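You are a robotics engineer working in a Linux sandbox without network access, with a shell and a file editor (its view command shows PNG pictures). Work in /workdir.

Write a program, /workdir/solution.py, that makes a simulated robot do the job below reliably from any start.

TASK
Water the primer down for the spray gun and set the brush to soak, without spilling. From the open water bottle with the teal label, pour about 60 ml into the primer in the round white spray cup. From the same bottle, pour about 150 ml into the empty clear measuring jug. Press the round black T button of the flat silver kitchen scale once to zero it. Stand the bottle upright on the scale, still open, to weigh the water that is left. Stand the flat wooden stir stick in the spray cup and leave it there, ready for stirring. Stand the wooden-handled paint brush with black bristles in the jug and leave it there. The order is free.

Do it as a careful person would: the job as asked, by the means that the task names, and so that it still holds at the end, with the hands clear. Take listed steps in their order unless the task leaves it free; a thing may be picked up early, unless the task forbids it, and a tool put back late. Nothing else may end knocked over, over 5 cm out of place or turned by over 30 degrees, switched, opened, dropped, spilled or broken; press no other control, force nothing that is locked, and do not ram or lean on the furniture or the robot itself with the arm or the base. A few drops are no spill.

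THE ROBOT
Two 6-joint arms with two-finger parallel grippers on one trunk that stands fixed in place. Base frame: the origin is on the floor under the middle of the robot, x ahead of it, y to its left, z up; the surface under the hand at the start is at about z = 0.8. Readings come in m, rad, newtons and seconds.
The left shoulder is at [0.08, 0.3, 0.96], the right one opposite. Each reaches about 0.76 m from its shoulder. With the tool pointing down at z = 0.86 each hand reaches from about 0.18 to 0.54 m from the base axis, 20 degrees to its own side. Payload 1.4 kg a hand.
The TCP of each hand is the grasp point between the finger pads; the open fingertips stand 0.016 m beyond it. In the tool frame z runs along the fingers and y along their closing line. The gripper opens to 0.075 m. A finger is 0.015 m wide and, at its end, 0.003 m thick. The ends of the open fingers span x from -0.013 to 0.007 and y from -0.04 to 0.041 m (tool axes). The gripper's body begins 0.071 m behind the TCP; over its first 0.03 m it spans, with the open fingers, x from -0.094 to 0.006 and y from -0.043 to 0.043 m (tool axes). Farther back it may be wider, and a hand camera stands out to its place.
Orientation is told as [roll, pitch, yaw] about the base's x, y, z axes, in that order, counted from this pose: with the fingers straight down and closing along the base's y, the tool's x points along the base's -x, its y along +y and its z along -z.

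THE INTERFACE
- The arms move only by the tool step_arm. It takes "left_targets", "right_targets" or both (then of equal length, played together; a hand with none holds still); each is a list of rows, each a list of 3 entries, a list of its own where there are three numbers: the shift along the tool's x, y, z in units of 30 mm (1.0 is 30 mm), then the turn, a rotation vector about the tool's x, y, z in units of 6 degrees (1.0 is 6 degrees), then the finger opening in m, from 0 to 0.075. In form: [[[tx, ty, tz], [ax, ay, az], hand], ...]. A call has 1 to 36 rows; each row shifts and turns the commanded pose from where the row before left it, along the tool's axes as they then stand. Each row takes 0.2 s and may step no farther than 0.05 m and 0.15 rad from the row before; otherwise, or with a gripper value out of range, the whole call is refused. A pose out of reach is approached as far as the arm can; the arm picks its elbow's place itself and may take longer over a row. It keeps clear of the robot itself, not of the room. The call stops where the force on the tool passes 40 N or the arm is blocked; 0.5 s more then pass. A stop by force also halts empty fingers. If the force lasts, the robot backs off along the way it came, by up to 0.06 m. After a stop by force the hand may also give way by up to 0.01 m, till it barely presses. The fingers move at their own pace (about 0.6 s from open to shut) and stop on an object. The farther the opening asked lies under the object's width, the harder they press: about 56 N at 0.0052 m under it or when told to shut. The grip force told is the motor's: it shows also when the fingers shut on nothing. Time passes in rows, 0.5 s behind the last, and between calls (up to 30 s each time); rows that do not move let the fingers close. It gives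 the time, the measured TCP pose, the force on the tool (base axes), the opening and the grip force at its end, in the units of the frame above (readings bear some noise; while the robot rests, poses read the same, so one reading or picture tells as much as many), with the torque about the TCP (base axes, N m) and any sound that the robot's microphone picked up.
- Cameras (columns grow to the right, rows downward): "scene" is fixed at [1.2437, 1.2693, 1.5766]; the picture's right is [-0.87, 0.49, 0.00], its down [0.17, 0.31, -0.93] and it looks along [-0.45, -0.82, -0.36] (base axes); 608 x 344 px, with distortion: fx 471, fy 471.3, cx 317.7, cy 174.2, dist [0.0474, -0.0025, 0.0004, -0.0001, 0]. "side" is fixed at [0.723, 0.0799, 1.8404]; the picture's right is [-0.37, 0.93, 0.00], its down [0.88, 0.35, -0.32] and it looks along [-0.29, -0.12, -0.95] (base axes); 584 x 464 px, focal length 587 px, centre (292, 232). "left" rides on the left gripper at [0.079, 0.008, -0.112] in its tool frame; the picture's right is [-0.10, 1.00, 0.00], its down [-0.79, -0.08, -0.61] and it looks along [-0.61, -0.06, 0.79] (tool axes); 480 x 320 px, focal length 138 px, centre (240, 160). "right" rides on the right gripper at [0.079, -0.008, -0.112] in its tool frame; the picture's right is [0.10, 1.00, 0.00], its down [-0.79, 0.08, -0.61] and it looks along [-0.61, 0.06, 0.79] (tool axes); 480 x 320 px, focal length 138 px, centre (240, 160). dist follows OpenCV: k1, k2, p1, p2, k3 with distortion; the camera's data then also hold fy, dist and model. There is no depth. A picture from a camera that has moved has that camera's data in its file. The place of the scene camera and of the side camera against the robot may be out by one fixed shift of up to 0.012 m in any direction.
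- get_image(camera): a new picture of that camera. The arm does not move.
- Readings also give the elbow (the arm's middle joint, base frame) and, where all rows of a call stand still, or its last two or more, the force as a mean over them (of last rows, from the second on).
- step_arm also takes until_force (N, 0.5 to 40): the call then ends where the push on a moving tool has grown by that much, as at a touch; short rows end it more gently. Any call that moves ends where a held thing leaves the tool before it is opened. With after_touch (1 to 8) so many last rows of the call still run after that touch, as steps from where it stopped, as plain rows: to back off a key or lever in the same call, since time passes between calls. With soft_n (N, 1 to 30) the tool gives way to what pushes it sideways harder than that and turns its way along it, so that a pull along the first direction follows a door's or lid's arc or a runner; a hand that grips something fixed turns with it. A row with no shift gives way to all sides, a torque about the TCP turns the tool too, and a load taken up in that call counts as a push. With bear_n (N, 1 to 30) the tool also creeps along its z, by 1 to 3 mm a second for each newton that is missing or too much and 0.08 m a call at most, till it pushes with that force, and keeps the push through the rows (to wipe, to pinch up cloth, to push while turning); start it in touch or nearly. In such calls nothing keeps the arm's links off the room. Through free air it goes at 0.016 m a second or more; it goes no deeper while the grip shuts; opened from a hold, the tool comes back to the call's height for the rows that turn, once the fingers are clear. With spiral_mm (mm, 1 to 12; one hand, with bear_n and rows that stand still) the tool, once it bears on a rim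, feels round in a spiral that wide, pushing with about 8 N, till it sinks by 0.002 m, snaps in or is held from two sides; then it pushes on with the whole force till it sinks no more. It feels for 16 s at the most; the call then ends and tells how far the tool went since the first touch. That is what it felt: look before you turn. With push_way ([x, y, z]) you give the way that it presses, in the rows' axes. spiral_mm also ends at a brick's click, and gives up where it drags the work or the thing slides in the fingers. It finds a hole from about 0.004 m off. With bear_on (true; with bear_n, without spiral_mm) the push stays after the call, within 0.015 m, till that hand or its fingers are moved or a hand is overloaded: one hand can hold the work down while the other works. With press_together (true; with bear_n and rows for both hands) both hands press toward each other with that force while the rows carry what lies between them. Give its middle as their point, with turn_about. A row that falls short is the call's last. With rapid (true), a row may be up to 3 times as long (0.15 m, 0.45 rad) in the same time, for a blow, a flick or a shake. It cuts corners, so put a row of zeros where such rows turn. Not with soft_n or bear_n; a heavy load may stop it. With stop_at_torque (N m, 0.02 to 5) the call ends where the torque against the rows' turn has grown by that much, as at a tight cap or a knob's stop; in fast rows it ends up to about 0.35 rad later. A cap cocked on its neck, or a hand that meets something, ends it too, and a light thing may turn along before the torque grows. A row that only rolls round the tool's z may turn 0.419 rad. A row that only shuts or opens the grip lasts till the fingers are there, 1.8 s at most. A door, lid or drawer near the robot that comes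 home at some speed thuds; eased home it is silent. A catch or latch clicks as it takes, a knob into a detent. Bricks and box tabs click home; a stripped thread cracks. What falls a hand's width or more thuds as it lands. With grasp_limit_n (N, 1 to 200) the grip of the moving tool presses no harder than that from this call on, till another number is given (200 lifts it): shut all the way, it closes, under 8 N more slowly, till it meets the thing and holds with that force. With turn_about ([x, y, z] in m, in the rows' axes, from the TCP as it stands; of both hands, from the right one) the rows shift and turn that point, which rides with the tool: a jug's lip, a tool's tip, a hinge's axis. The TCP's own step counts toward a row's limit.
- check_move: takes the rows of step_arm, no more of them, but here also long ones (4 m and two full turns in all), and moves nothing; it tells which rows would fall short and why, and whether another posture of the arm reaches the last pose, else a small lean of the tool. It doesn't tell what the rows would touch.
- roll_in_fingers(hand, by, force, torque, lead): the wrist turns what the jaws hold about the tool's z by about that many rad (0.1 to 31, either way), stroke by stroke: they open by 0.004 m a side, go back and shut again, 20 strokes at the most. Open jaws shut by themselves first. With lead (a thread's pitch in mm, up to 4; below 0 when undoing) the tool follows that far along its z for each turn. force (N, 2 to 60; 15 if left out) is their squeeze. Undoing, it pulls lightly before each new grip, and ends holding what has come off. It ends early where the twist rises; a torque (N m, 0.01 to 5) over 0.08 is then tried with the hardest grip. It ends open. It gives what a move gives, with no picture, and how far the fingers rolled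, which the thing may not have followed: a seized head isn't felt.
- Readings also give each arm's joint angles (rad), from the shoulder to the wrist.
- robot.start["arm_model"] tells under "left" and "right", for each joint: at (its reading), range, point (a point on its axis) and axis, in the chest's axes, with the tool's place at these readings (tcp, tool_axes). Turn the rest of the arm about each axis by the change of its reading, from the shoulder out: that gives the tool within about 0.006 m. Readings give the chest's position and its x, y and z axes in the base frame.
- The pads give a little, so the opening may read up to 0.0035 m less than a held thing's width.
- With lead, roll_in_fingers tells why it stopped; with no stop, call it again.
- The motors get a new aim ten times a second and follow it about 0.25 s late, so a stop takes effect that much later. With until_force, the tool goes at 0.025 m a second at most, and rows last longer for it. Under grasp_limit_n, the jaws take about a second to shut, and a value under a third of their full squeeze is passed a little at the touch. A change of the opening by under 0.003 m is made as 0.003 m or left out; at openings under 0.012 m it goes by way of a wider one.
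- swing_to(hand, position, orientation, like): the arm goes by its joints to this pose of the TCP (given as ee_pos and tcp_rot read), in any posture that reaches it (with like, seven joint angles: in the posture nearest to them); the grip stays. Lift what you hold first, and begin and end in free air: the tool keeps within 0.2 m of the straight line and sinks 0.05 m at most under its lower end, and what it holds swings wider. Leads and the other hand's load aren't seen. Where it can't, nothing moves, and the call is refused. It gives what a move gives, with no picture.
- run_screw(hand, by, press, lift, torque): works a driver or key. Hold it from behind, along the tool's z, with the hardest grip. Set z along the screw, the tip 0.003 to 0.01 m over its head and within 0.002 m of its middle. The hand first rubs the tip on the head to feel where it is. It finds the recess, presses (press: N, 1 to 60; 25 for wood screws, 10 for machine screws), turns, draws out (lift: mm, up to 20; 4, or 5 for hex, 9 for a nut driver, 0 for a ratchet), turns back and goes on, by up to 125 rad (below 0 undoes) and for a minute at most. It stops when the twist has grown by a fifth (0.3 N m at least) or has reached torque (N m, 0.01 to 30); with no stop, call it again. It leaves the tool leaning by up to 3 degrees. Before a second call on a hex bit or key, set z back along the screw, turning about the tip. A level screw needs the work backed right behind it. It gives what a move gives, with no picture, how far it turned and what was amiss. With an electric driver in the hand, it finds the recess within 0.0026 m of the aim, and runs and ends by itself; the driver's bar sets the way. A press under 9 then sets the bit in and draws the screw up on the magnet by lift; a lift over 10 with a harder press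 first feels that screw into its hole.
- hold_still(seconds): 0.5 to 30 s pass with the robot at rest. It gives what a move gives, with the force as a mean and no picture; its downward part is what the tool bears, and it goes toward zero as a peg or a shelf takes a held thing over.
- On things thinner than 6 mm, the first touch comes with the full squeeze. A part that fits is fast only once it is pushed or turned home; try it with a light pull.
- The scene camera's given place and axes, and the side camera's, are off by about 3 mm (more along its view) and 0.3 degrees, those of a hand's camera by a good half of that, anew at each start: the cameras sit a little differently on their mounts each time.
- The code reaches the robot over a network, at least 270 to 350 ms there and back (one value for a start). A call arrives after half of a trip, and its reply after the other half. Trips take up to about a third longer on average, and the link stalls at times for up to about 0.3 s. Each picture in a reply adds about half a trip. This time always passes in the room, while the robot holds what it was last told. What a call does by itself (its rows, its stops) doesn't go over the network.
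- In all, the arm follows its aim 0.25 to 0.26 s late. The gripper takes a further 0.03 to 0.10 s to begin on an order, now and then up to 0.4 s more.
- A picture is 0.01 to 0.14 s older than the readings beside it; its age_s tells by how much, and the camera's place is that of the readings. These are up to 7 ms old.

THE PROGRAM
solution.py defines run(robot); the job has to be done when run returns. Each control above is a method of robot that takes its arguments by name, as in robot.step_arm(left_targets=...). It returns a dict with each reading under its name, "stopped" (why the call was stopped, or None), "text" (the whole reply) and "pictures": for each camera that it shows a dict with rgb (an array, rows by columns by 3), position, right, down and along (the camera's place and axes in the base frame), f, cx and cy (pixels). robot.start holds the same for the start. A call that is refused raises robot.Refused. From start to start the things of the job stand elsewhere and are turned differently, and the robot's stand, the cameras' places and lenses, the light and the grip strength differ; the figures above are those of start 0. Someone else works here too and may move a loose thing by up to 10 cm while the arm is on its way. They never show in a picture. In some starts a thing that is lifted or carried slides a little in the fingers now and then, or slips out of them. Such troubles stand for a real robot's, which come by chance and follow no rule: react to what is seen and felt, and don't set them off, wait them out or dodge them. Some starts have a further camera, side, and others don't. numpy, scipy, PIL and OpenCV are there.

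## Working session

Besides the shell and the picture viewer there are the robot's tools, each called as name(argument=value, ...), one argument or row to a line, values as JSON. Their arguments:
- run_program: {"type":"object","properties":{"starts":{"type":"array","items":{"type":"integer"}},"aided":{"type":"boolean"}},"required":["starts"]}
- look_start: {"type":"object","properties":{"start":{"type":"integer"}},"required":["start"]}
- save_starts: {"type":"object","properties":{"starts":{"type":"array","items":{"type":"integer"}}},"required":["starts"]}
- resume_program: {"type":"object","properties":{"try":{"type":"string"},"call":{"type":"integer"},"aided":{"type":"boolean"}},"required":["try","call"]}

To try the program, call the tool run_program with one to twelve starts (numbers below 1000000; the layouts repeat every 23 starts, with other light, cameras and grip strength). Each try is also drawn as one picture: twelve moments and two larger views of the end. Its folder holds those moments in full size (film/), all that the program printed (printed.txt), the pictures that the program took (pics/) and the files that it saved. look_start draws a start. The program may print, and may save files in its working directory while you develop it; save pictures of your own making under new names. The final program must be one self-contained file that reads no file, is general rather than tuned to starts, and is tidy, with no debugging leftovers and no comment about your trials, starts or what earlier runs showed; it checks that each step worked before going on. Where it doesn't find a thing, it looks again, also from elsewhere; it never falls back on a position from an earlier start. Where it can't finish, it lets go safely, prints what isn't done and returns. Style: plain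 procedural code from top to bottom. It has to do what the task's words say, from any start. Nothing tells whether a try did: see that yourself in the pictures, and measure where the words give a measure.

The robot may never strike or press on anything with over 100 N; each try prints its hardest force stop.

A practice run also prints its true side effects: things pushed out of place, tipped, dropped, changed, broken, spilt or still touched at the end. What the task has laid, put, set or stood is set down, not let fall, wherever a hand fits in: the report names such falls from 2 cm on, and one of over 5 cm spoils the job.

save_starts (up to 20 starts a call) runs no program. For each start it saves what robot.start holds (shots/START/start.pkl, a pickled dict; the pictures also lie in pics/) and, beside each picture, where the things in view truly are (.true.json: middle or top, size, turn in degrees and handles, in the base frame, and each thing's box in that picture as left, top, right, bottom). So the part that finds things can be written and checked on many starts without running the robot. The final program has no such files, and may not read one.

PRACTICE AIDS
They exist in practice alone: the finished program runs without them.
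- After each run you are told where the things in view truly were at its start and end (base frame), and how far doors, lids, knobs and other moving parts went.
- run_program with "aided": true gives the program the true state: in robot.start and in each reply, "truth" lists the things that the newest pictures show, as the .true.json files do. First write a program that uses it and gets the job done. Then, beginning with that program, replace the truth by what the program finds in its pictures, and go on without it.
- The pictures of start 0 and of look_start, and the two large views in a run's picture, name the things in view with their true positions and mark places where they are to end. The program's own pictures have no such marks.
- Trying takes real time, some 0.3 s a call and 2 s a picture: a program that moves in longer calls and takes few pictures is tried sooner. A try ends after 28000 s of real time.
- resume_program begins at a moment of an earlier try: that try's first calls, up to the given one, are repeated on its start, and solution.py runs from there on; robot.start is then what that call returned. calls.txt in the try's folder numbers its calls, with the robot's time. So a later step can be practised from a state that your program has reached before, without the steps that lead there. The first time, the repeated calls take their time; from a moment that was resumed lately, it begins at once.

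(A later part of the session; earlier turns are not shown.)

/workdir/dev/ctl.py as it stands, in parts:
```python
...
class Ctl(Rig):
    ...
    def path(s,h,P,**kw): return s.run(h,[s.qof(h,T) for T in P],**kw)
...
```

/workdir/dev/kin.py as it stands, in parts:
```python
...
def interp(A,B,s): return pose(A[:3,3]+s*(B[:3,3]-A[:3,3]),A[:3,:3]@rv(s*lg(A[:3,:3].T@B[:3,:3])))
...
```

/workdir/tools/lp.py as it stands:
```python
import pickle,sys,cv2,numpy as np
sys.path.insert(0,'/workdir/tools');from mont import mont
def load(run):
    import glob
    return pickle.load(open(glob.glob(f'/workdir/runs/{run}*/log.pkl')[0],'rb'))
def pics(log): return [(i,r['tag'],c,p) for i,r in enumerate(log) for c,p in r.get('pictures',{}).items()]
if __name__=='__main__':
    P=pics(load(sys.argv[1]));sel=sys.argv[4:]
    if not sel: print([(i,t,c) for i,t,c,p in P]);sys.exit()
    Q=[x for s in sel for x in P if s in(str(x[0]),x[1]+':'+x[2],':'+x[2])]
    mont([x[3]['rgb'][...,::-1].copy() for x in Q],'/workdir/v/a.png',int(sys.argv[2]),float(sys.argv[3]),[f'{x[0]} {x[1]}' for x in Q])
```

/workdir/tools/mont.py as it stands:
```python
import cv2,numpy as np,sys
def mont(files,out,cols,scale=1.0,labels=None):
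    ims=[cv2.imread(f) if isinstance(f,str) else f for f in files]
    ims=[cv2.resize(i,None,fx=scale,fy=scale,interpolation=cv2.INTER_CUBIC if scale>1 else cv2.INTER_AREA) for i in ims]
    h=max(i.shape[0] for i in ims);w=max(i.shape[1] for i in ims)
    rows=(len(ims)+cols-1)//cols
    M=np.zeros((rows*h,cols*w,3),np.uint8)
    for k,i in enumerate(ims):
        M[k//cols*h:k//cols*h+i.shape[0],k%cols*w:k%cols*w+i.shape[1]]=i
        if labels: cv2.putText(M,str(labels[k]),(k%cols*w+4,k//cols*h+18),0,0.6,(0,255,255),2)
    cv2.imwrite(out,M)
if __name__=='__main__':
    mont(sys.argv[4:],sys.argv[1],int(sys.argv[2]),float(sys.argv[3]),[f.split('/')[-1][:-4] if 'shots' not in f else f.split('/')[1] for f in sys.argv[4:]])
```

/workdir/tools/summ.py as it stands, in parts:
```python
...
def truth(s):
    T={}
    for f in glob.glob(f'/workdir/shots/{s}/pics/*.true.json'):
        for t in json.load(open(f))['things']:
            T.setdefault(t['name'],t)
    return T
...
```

View /workdir/v/a.png

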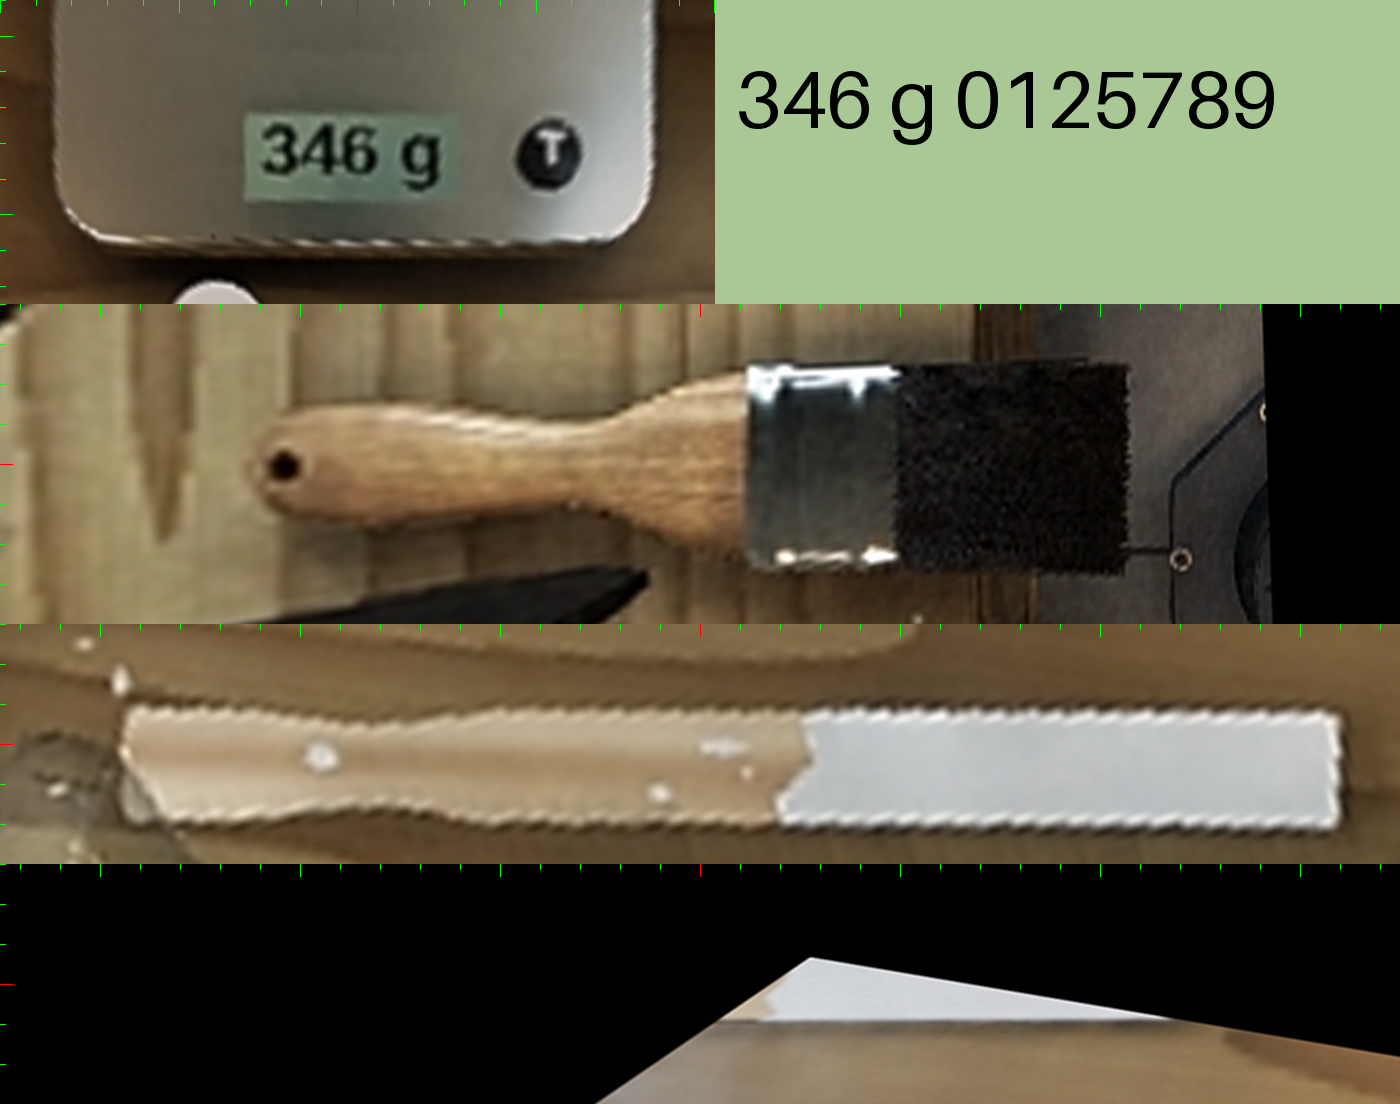

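```bash
mkdir -p /workdir/src; cd /workdir; cat > src/a_head.py <<'E'
"""Water the primer down, fill the jug, weigh the bottle, stand the stick and the brush.

The things are found by fitting their known outlines to the pictures. The kitchen scale
measures the pours: the bottle is weighed before and after each one, and topped up from below.
Poses are 4 x 4 matrices in the base frame; a thing's own frame has its origin under its middle.
"""
import cv2
import numpy as np
from PIL import Image, ImageDraw, ImageFont
from scipy.ndimage import gaussian_filter1d
from scipy.spatial.transform import Rotation

TABLE = 0.8
HANDS = ("left", "right")
DEG = np.pi / 180
S = {}  # what is known of the robot and the room during one run


class Trouble(Exception):
    """A step could not be done."""


# ---------------------------------------------------------------- poses

def stack(*parts):
    return np.stack(np.broadcast_arrays(*parts), -1).astype(float)


def shift(x=0.0, y=0.0, z=0.0):
    offset = stack(x, y, z)
    T = np.tile(np.eye(4), offset.shape[:-1] + (1, 1))
    T[..., :3, 3] = offset
    return T


def turn(x=0.0, y=0.0, z=0.0):
    vector = stack(x, y, z)
    T = np.tile(np.eye(4), vector.shape[:-1] + (1, 1))
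    T[..., :3, :3] = Rotation.from_rotvec(vector.reshape(-1, 3)).as_matrix().reshape(vector.shape + (3,))
    return T


def twist(d):
    """The pose for three shifts and a rotation vector."""
    d = np.moveaxis(np.asarray(d, float), -1, 0)
    return shift(*d[:3]) @ turn(*d[3:])


def untwist(T):
    return np.r_[T[:3, 3], Rotation.from_matrix(T[:3, :3]).as_rotvec()]


inv = np.linalg.inv


def norm(v):
    return np.linalg.norm(v, axis=-1)


def carry(T, points):
    """Points given in the frame T, in the frame that T is given in."""
    return np.asarray(points) @ np.swapaxes(T[..., :3, :3], -1, -2) + T[..., None, :3, 3]


def heading(T):
    return np.arctan2(T[1, 0], T[0, 0])


def aim(yaw, pitch):
    """The tool pointing towards yaw, pitch below the horizon, with its camera underneath."""
    return turn(z=yaw) @ turn(y=np.pi / 2 + np.asarray(pitch))


def between(A, B, parts):
    return A @ twist(np.multiply.outer(parts, untwist(inv(A) @ B)))


E
cat > src/c_see.py <<'E'
# ---------------------------------------------------------------- the things' shapes

# Round things as (height, radius), flat ones as (place along the length, half width).
PROFILE = {
    "bottle": np.array([[0, .025], [.008, .030], [.04, .0305], [.058, .028], [.076, .0305], [.125, .031],
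                        [.14, .030], [.155, .0265], [.17, .019], [.181, .0135], [.199, .0135]]),
    "cup": np.array([[0, .048], [.006, .058], [.016, .0635], [.032, .0655], [.055, .0635], [.075, .058],
                     [.092, .050], [.105, .040], [.11, .038], [.119, .038]]),
    "jug": np.array([[0, .047], [.004, .049], [.145, .059]]),
    "stick": np.array([[-.1525, .014], [-.125, .014], [-.09, .0105], [-.055, .014], [.017, .014], [.1525, .014]]),
    "brush": np.array([[-.11, .005], [-.1, .0125], [-.08, .015], [-.06, .013], [-.035, .0095], [-.02, .012],
                       [0, .02], [.014, .0245], [.052, .0255], [.11, .0255]]),
}
ROUND = ("bottle", "cup", "jug")
THICK = {"stick": .0035, "brush": .016, "scale": .018}
LABEL = (.078, .124)
CUP_MOUTH = .031
DISPLAY, BUTTON, PAN = (0, -.086, .018), (.055, -.086, .020), (0, .018, .018)


def edge(points, look, side=(0, 0, 1), gap=.006):
    """Probes along a line: place, direction, inward direction, and how the inside differs.

    look weighs (brighter, warmer, greener, any contrast); the inside is on the left, seen from side.
    """
    points = np.asarray(points, float)
    run = np.r_[0, np.cumsum(norm(np.diff(points, axis=0)))]
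    knots = np.linspace(0, run[-1], max(2, round(run[-1] / gap)) + 1)
    ends = stack(*(np.interp(knots, run, axis) for axis in points.T))
    way = np.diff(ends, axis=0)
    inward = np.cross(side, way)
    return np.c_[(ends[1:] + ends[:-1]) / 2, way, inward, np.tile(look, (len(way), 1))]


def ring(radius, z, look, x=0, y=0, arc=(0, 2 * np.pi), gap=.005):
    a = np.linspace(*arc, 60)
    return edge(stack(x + radius * np.cos(a), y + radius * np.sin(a), z), look, gap=gap)


def box(x, y, half_x, half_y, z, look, gap=.006):
    corners = np.array([[-1, -1], [1, -1], [1, 1], [-1, 1], [-1, -1]]) * (half_x, half_y) + (x, y)
    return np.vstack([edge(stack(*corners[i:i + 2].T, z), look, gap=gap) for i in range(4)])


def flanks(profile, z, look):
    """Both long sides of a stretch of a flat thing."""
    x, half = profile.T
    return np.vstack([edge(stack(x, -half, z), look), edge(stack(x, half, z)[::-1], look)])


def silhouette(profile, eye, low, high, look):
    """The outline of a round thing between two heights, seen from eye in its own frame."""
    z = np.arange(low + .002, high, .004)
    below, radius, above = (np.interp(z + dz, *profile.T) for dz in (-.002, 0, .002))
    slope = (above - below) / .004
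    cosine = (radius + slope * (eye[2] - z)) / (np.hypot(*eye[:2]) + 1e-9)
    z, radius, slope, cosine = (v[abs(cosine) < .98] for v in (z, radius, slope, cosine))
    probes = []
    for side in (-1, 1):
        a = np.arctan2(eye[1], eye[0]) + side * np.arccos(cosine)
        place = stack(radius * np.cos(a), radius * np.sin(a), z)
        inward = stack(-np.cos(a), -np.sin(a), slope)
        way = np.cross(inward, place - eye)
        size = .004 / np.sqrt(1 - cosine ** 2) / norm(way)
        probes.append(np.c_[place, way * size[:, None], inward * .004, np.tile(look, (len(z), 1))])
    return np.vstack(probes)


def outline(name, eye=None):
    """The edges of a thing; without an eye, the level ones that show from above."""
    profile = PROFILE.get(name)
    if name == "stick":
        z, white = THICK[name], (.7, -.3, 0, 0)
        parts = [flanks(profile[:5], z, (.4, 0, 0, .6)), flanks(profile[4:], z, white),
                 edge([(.1525, -.014, z), (.1525, .014, z)], (1.4, -.6, 0, 0), gap=.004),
                 edge([(.017, .014, z), (.017, -.014, z)], (0, -1.5, 0, 0), gap=.004),
                 edge([(-.1525, .014, z), (-.1525, -.014, z)], (.8, 0, 0, 1.2), gap=.004)]
    elif name == "brush":
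        z = .011
        parts = [flanks(profile[:8], z, (0, .2, 0, .8)), flanks(profile[7:9], z, (0, -.3, 0, .7)),
                 flanks(profile[8:], z, (-1, 0, 0, 0)),
                 edge([(.11, -.025, z), (.11, .025, z)], (-1, 0, 0, 0)),
                 edge([(.052, .025, z), (.052, -.025, z)], (-1, 0, 0, 0)),
                 edge([(.014, .024, z), (.014, -.024, z)], (0, -1.5, 0, 0))]
    elif name == "scale":
        z = THICK[name]
        sides = box(0, 0, .085, .11, z, (0, 0, 0, .6), gap=.01)
        parts = [sides[(abs(sides[:, 0]) < .07) | (abs(sides[:, 1]) < .095)],
                 box(*DISPLAY[:2], .03, .012, z, (0, 0, 1, 0)),
                 ring(.009, z + .001, (-1.5, 0, 0, 0), *BUTTON[:2], gap=.004)]
    elif name == "cup":
        white = (.5, -.3, 0, .2)
        parts = [ring(CUP_MOUTH, .119, (-.6, 0, 0, .4))]
        if eye is None:
            parts.append(ring(.0655, .035, white))
        else:
            far = np.arctan2(eye[1], eye[0]) + np.pi
            parts += [silhouette(profile, eye, 0, .119, white), ring(.038, .119, white, arc=(far - 1.4, far + 1.4)),
                      ring(.061, .01, white, arc=(far + 2.2, far + 4.1))]
    elif name == "jug":
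        parts = [ring(.059, .145, (-.4, 0, 0, .6)), ring(.046, .003, (.3, 0, 0, .4))]
        if eye is not None:
            parts.append(silhouette(profile, eye, .004, .145, (-.2, 0, 0, .8)))
    else:
        teal, clear = (0, -1.3, .4, .3), (-.2, -.3, 0, .5)
        if eye is None:
            parts = [ring(.031, z, (-.4, -.6, 0, 0)) for z in (.06, .124)] + [ring(.0135, .19, (0, 0, 0, .5))]
        else:
            near = np.arctan2(eye[1], eye[0])
            parts = [silhouette(profile, eye, *LABEL, teal), silhouette(profile, eye, .004, LABEL[0], clear),
                     silhouette(profile, eye, LABEL[1], .199, clear), ring(.0135, .199, (0, 0, 0, .7), gap=.004),
                     ring(.028, .003, clear, arc=(near - 1.4, near + 1.4))]
            for z, way in zip(LABEL, (1, -1)):
                band = ring(.031, z, teal, arc=(near - 1.2, near + 1.2))
                band[:, 6:9] = (0, 0, .004 * way)
                parts.append(band)
    return np.vstack(parts)


# ---------------------------------------------------------------- pictures

def blur(image, sigma):
    return cv2.GaussianBlur(image, (0, 0), sigma)


def pixels(view, points, T=None):
    """Where points show in a picture; those behind the camera land far outside it."""
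    T = view["T"] if T is None else T
    x, y, z = np.moveaxis((points - T[:3, 3]) @ T[:3, :3], -1, 0)
    x, y = x / np.maximum(z, 1e-4), y / np.maximum(z, 1e-4)
    if "dist" in view:
        k1, k2, p1, p2, k3 = view["dist"]
        r2 = np.minimum(x * x + y * y, 2)
        k = 1 + r2 * (k1 + r2 * (k2 + r2 * k3))
        x, y = x * k + 2 * p1 * x * y + p2 * (r2 + 2 * x * x), y * k + p1 * (r2 + 2 * y * y) + 2 * p2 * x * y
    uv = stack(view["f"] * x + view["cx"] - .5, view.get("fy", view["f"]) * y + view["cy"] - .5)
    return np.clip(uv, -9999, 9999)


def sample(image, uv):
    """The image's values at the pixels uv (rows by columns by 2), zero outside it."""
    return cv2.remap(image, np.ascontiguousarray(uv, np.float32), None, cv2.INTER_LINEAR)


def in_picture(view, uv):
    rows, columns = view["rgb"].shape[:2]
    return (uv[..., 0] > 1) & (uv[..., 0] < columns - 2) & (uv[..., 1] > 1) & (uv[..., 1] < rows - 2)


def contrasts(rgb, sigma=.9):
    """Locally normalised gradients: of brightness, warmth and greenness, and one without sign."""
    r, g, b = np.moveaxis(blur(np.log(rgb.astype(np.float32) + 10), sigma), -1, 0)
    fields, unsigned = [], 0
    for channel, weight in (((r + g + b) / 3, .8), (r - b, .5), (g - (r + b) / 2, 0)):
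        gy, gx = np.gradient(channel)
        power = gx * gx + gy * gy
        size = np.sqrt(.6 * power + blur(power, 3) + 2 * np.median(power[power > 0]))
        gx, gy = gx / size, gy / size
        fields += [gx, gy]
        unsigned = unsigned + weight * np.stack([gx * gx - gy * gy, 2 * gx * gy])
    return np.dstack(fields + list(unsigned))


def wanted(normal, look):
    """The weights of the contrast fields for edges with these inward normals and looks."""
    x, y = normal[..., 0], normal[..., 1]
    return np.repeat(look, 2, -1) * stack(x, y, x, y, x, y, x * x - y * y, 2 * x * y)


def hidden(view, points):
    """Which points lie behind a part of the robot."""
    centre, radius = view["robot"][:, :3] - view["T"][:3, 3], view["robot"][:, 3]
    rays = points - view["T"][:3, 3]
    along = rays @ centre.T / norm(rays)[:, None]
    across = norm(centre) ** 2 - along ** 2
    return ((across < (radius + .002) ** 2) & (along > .03) & (along < norm(rays)[:, None])).any(1)


REACH, GRAIN = 30, .5  # how far and how finely, in pixels, an edge is sought across its line


def edge_scores(view, probes, T, frame):
    """For each visible probe: its score across the edge, its weight, and its motion with frame."""
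    if "contrasts" not in view:
        view["contrasts"] = contrasts(view["rgb"])
    place, ahead, inside = (carry(T, probes[:, :3] + d) for d in (0, probes[:, 3:6], probes[:, 6:9]))
    uv = pixels(view, place)
    way = pixels(view, ahead) - uv
    normal = way[:, ::-1] * (1, -1) / (norm(way)[:, None] + 1e-9)
    normal *= np.sign(((pixels(view, inside) - uv) * normal).sum(1))[:, None]
    weight = np.minimum(norm(way) / 4, 1) * (in_picture(view, uv) & ~hidden(view, place))
    nudged = pixels(view, carry(frame @ twist(1e-4 * np.eye(6)) @ inv(frame), place))
    motion = ((nudged - uv) * normal).sum(-1).T / 1e-4
    across = uv[:, None] + np.arange(-REACH, REACH + GRAIN, GRAIN)[:, None] * normal[:, None]
    fields = np.dstack([sample(view["contrasts"][..., i:i + 4].copy(), across) for i in (0, 4)])
    score = (fields * wanted(normal, probes[:, None, 9:][:, 0])[:, None]).sum(-1) * weight[:, None]
    seen = weight > 0
    return score[seen], (weight * abs(probes[:, 9:]).sum(1))[seen], motion[seen]


def fit(views, name, guess, spread, frame=None):
    """Move a thing from its guessed pose till its edges lie on those in the views.

    spread is how far the guess may be off, as shifts and turns of frame (the thing's own by default).
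    Gives the pose, how well the edges match (up to about 1), and how much of them was in view.
    """
    frame = guess if frame is None else frame
    spread, rng = np.asarray(spread, float), np.random.default_rng(0)
    best, width = np.zeros(6), np.eye(6)
    for _ in range(3):
        moved = frame @ twist(best * spread)
        T = moved @ inv(frame) @ guess
        parts = [edge_scores(v, outline(name, (inv(T) @ v["T"])[:3, 3]), T, moved) for v in views]
        score, weight, motion = (np.concatenate(p) for p in zip(*parts))
        if weight.sum() < 3:
            return guess, 0.0, 0.0
        motion, origin, index = motion * spread / GRAIN, best, np.arange(len(score))
        for _ in range(4):
            tries = np.vstack([best, rng.multivariate_normal(best, width, 1500)])
            offsets = (tries - origin) @ motion.T
            smooth = gaussian_filter1d(score, max(.5, .15 * np.median(offsets.std(0))), axis=1)
            column = np.clip(offsets + REACH / GRAIN, 0, score.shape[1] - 1.001)
            low, part = column.astype(int), column % 1
            match = (smooth[index, low] * (1 - part) + smooth[index, low + 1] * part).sum(1)
            order = np.argsort((tries ** 2).sum(1) / 2 - match)
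            best = tries[order[:5]].mean(0)
            away = tries[order[:60]] - best
            width = away.T @ away / len(away) + 1e-5 * np.eye(6)
    return frame @ twist(best * spread) @ inv(frame) @ guess, match[order[0]] / weight.sum(), weight.sum()


CELL = .002
BENCH = stack(*np.meshgrid(np.arange(.16, 1.04, CELL), np.arange(-.66, .7, CELL)), TABLE)


def candidates(view, name, count):
    """The likeliest poses of a thing anywhere on the bench, from one picture."""
    probes, margin, maps = outline(name), 80, {}
    levels = {}
    for z in np.unique(probes[:, 2].round(2)):
        uv = pixels(view, BENCH + (0, 0, z))
        seen = cv2.erode(in_picture(view, uv).astype(np.uint8), np.ones((7, 7)))
        fields = contrasts(sample(view["rgb"], uv), 1.2) * seen[..., None]
        levels[z] = np.pad(fields, ((margin, margin), (margin, margin), (0, 0)))
    yaws = np.zeros(1) if name in ROUND else np.arange(0, 360, 2.5) * DEG
    rows, columns = BENCH.shape[:2]
    total = np.zeros((len(yaws),) + BENCH[::2, ::2].shape[:2], np.float32)
    for k, yaw in enumerate(yaws):
        cells = (carry(turn(z=yaw), probes[:, :3]) / CELL).round().astype(int) + margin
        ways = ((np.arctan2(probes[:, 7], probes[:, 6]) + yaw) / (20 * DEG)).round() % 18
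        for probe, (column, row, _), way in zip(probes, cells, ways):
            key = (probe[2].round(2), way, *probe[9:])
            if key not in maps:
                normal = np.array([np.cos(way * 20 * DEG), np.sin(way * 20 * DEG)])
                maps[key] = levels[key[0]] @ wanted(normal, probe[9:]).astype(np.float32)
            total[k] += maps[key][row:row + rows:2, column:column + columns:2]
    best, poses = total.max(0), []
    for _ in range(count):
        row, column = np.unravel_index(best.argmax(), best.shape)
        poses.append(shift(*BENCH[2 * row, 2 * column]) @ turn(z=yaws[total[:, row, column].argmax()]))
        best[max(row - 4, 0):row + 5, max(column - 4, 0):column + 5] = -1e9
    return poses


def on_bench(name, size):
    """The spread of a thing that lies or stands level."""
    return (size, size, 0, 0, 0, 0 if name in ROUND else 6 * size)


E
cat > tools/env.py <<'E'
import sys,os,glob,pickle,json,time
sys.path[:0]=['/workdir/tools']
import numpy as np,cv2
from mont import mont
from summ import truth
from lp import load,pics
np.set_printoptions(linewidth=200,suppress=True,precision=3)
G={}
exec(compile(''.join(open(f).read() for f in sorted(glob.glob('/workdir/src/*.py'))),'/workdir/all.py','exec'),G)
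open('/workdir/all.py','w').write(''.join(open(f).read() for f in sorted(glob.glob('/workdir/src/*.py'))))
globals().update({k:v for k,v in G.items() if not k.startswith('__') and k not in('load',)})
def start(s): return pickle.load(open(f'/workdir/shots/{s}/start.pkl','rb'))
STARTS=sorted(int(x) for x in os.listdir('/workdir/shots'))
NAME={'bottle':'water bottle','cup':'spray cup','jug':'measuring jug','scale':'kitchen scale','stick':'stir stick','brush':'paint brush'}
def rawview(p):
    v=dict(p);R=np.stack([p['right'],p['down'],p['along']],1);U,_,V=np.linalg.svd(R);T=shift(*p['position']);T[:3,:3]=U@V;v['T']=T;v['robot']=np.zeros((0,4));return v
def tpose(t,n):
    T=shift(t['centre'][0],t['centre'][1],t['foot_top_z'][0])@turn(z=t['yaw']*DEG)
    if n=='jug': T=T@shift(x=-.0135)
    return T
def draw(v,items,k=3,size=70,c=None):
    im=cv2.resize(v['rgb'][...,::-1],None,fx=k,fy=k,interpolation=cv2.INTER_CUBIC)
    for n,T in items:
        P=carry(T,outline(n,(inv(T)@v['T'])[:3,3])[:,:3]);uv=pixels(v,P);hid=hidden(v,P)
        for (x,y),h in zip(uv,hid): cv2.circle(im,(int((x+.5)*k),int((y+.5)*k)),1,(255,0,255) if h else (0,0,255),-1)
    if size is None: return im
    c=((uv.min(0)+uv.max(0))/2 if c is None else c)*k
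    return cv2.getRectSubPix(im,(2*size*k,2*size*k),(float(c[0]),float(c[1])))
E
cat > tools/p1.py <<'E'
from env import *
R={}
for s in STARTS[:int(sys.argv[1])]:
    d=start(s);T=truth(s);V=[rawview(d['pictures'][c]) for c in('side','scene')];o=f'{s:3d}';t0=time.time()
    for n in NAME:
        F=[fit(V[:1],n,c,on_bench(n,.005)) for c in candidates(V[0],n,3)];k=int(np.argmax([f[1] for f in F]));P,q,w=F[k];tp=tpose(T[NAME[n]],n)
        e=(P[:2,3]-tp[:2,3])*1e3;a=(heading(P)-heading(tp)+np.pi)%(2*np.pi)-np.pi
        sec=max([f[1] for f in F if norm(f[0][:2,3]-P[:2,3])>.02]+[0])
        o+=f' |{n[:3]}{k} {e[0]:3.0f} {e[1]:3.0f} '+('' if n in ROUND else f'{a/DEG:.0f}d ')+f'{q:.2f}/{sec:.2f}';R[s,n]=P
    print(o,round(time.time()-t0))
pickle.dump(R,open('/workdir/v/p1.pkl','wb'))
E
cd tools; python3 p1.py 23
```

```text
  0 |bot0   4  -6 0.49/0.36 |cup0   7  -6 0.71/0.22 |jug0   2  -5 0.46/0.18 |sca0   6  -8 0d 0.91/0.44 |sti2   7  -7 0d 0.99/0.00 |bru1 -172 -128 -161d 0.40/0.40 5
  1 |bot0  -5   3 0.38/0.20 |cup0  -2   4 0.51/0.19 |jug0  -2  10 0.51/0.25 |sca0   0   2 -0d 0.58/0.45 |sti0  -0   3 -0d 0.91/0.74 |bru0  -1   7 -1d 0.70/0.45 5
  2 |bot0  -1   0 0.56/0.27 |cup0  -1   2 0.72/0.47 |jug1 -102 449 0.30/0.30 |sca0  -0   1 -0d 0.53/0.41 |sti1  -2   1 -0d 1.05/0.70 |bru0  -4   2 -0d 0.70/0.44 4
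  3 |bot0   6  -0 0.53/0.28 |cup0   6  -1 0.65/0.41 |jug0   4   1 0.41/0.23 |sca0   7  -2 -0d 0.79/0.38 |sti0   7  -1 -0d 0.99/0.00 |bru0   6   5 2d 0.68/0.41 5
  4 |bot0   3   8 0.56/0.21 |cup0   4   8 0.63/0.37 |jug0   7  11 0.46/0.18 |sca0   4   7 -0d 0.72/0.38 |sti0   5   9 -0d 1.08/0.74 |bru0   5  10 -0d 0.64/0.40 5
  5 |bot0  -1  -2 0.47/0.25 |cup0  -0  -1 0.59/0.14 |jug0   0   3 0.49/0.22 |sca0   1  -3 -0d 0.80/0.38 |sti0   2  -1 -0d 1.04/0.69 |bru0   1   6 2d 0.65/0.51 5
  6 |bot0  -5  -2 0.44/0.23 |cup0  -1  -2 0.73/0.29 |jug0   1   3 0.50/0.16 |sca0  -3  -2 -0d 0.77/0.41 |sti0  -1  -1 0d 1.00/0.00 |bru0   0   2 -0d 0.69/0.37 5
  7 |bot0   7  -0 0.52/0.27 |cup0   7  -1 0.67/0.16 |jug0   9   2 0.49/0.24 |sca1   7  -2 -0d 0.67/0.30 |sti0   7   0 -0d 1.06/0.79 |bru0   7   2 1d 0.66/0.43 4
  8 |bot0 -10   6 0.53/0.19 |cup0  -8   6 0.60/0.18 |jug0  -9   8 0.54/0.28 |sca0  -7   4 -0d 0.95/0.48 |sti0  -7   6 0d 1.08/0.00 |bru0  -7 376 92d 0.44/0.43 5
  9 |bot0  -7  -5 0.53/0.22 |cup0  -6  -4 0.57/0.20 |jug0  -4   1 0.42/0.20 |sca2 -75 -559 178d 0.38/0.36 |sti2  -5  -5 0d 1.01/0.77 |bru0  -6   0 2d 0.69/0.44 4
 10 |bot0  -9  -1 0.24/0.22 |cup0  -5  -1 0.77/0.39 |jug0  -6   4 0.55/0.51 |sca0  -5  -2 -0d 0.70/0.40 |sti0  -5   0 0d 1.03/0.68 |bru0  -7   3 1d 0.68/0.44 4
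 11 |bot0   3   0 0.42/0.19 |cup0   3   2 0.57/0.22 |jug0   3   5 0.53/0.24 |sca0 -253 -410 180d 0.42/0.40 |sti0   3  -1 -0d 0.88/0.80 |bru0   3   2 -0d 0.72/0.47 4
 12 |bot0  -3   3 0.60/0.22 |cup0  -0   3 0.73/0.39 |jug0   1   6 0.45/0.23 |sca0  -0   1 -0d 0.50/0.41 |sti0   0   2 -0d 0.99/0.00 |bru0   0   4 -0d 0.68/0.44 4
 13 |bot0  -5   4 0.51/0.25 |cup0  -4   2 0.74/0.39 |jug0  -3   4 0.49/0.17 |sca0  -4   1 -1d 0.85/0.34 |sti0  -5   2 -0d 1.01/0.67 |bru0  -6   4 -1d 0.57/0.40 5
 14 |bot0   3   5 0.51/0.30 |cup0   3   2 0.68/0.21 |jug0   4   4 0.40/0.28 |sca0   1   1 1d 0.79/0.44 |sti2   2   1 0d 1.01/0.00 |bru0   2   6 2d 0.50/0.41 4
 15 |bot0   6   6 0.31/0.23 |cup0   6   8 0.55/0.23 |jug0   6  13 0.50/0.28 |sca0 -37 -181 -92d 0.43/0.36 |sti0   8   8 0d 1.00/0.00 |bru0   8  11 -0d 0.73/0.45 4
 16 |bot0   2   5 0.57/0.23 |cup0   2   6 0.62/0.39 |jug0   1   6 0.36/0.22 |sca0   3   5 -0d 0.50/0.36 |sti0   2   6 -0d 1.00/0.00 |bru0   2   7 -0d 0.66/0.43 4
 17 |bot0   6  -6 0.52/0.23 |cup0   6  -6 0.61/0.42 |jug0   5  -3 0.55/0.19 |sca0   7  -7 -0d 0.81/0.41 |sti0   7  -6 0d 1.01/0.68 |bru0 344 -58 -7d 0.37/0.37 4
 18 |bot0   4   2 0.51/0.24 |cup0   6   4 0.73/0.40 |jug0   5   8 0.44/0.26 |sca0 -249 -113 175d 0.46/0.40 |sti0   6   5 0d 0.64/0.64 |bru0   5   7 -0d 0.71/0.49 4
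 19 |bot0   1 -10 0.40/0.22 |cup0   3 -10 0.62/0.15 |jug0   3  -6 0.54/0.27 |sca0   4 -12 -0d 0.79/0.35 |sti0   4 -10 0d 1.06/0.78 |bru0   3  -6 2d 0.58/0.41 4
 20 |bot0  -2  -3 0.47/0.18 |cup0  -1  -3 0.59/0.27 |jug0  -1  -1 0.37/0.17 |sca0  -0  -3 -0d 0.91/0.45 |sti0  -1  -2 0d 1.05/0.68 |bru0  -1  -1 -0d 0.53/0.43 5
 21 |bot0  -2  10 0.51/0.18 |cup0  -2   8 0.59/0.42 |jug0   1  13 0.39/0.20 |sca2  -0   7 0d 0.45/0.41 |sti0  -1   8 0d 1.02/0.76 |bru0  -4  10 -0d 0.67/0.43 5
 22 |bot0   5   4 0.44/0.17 |cup0   7   4 0.65/0.17 |jug0   7   7 0.52/0.28 |sca0   7   2 -0d 0.89/0.45 |sti1   8   5 0d 1.04/0.00 |bru1 132 694 92d 0.44/0.43 5
```

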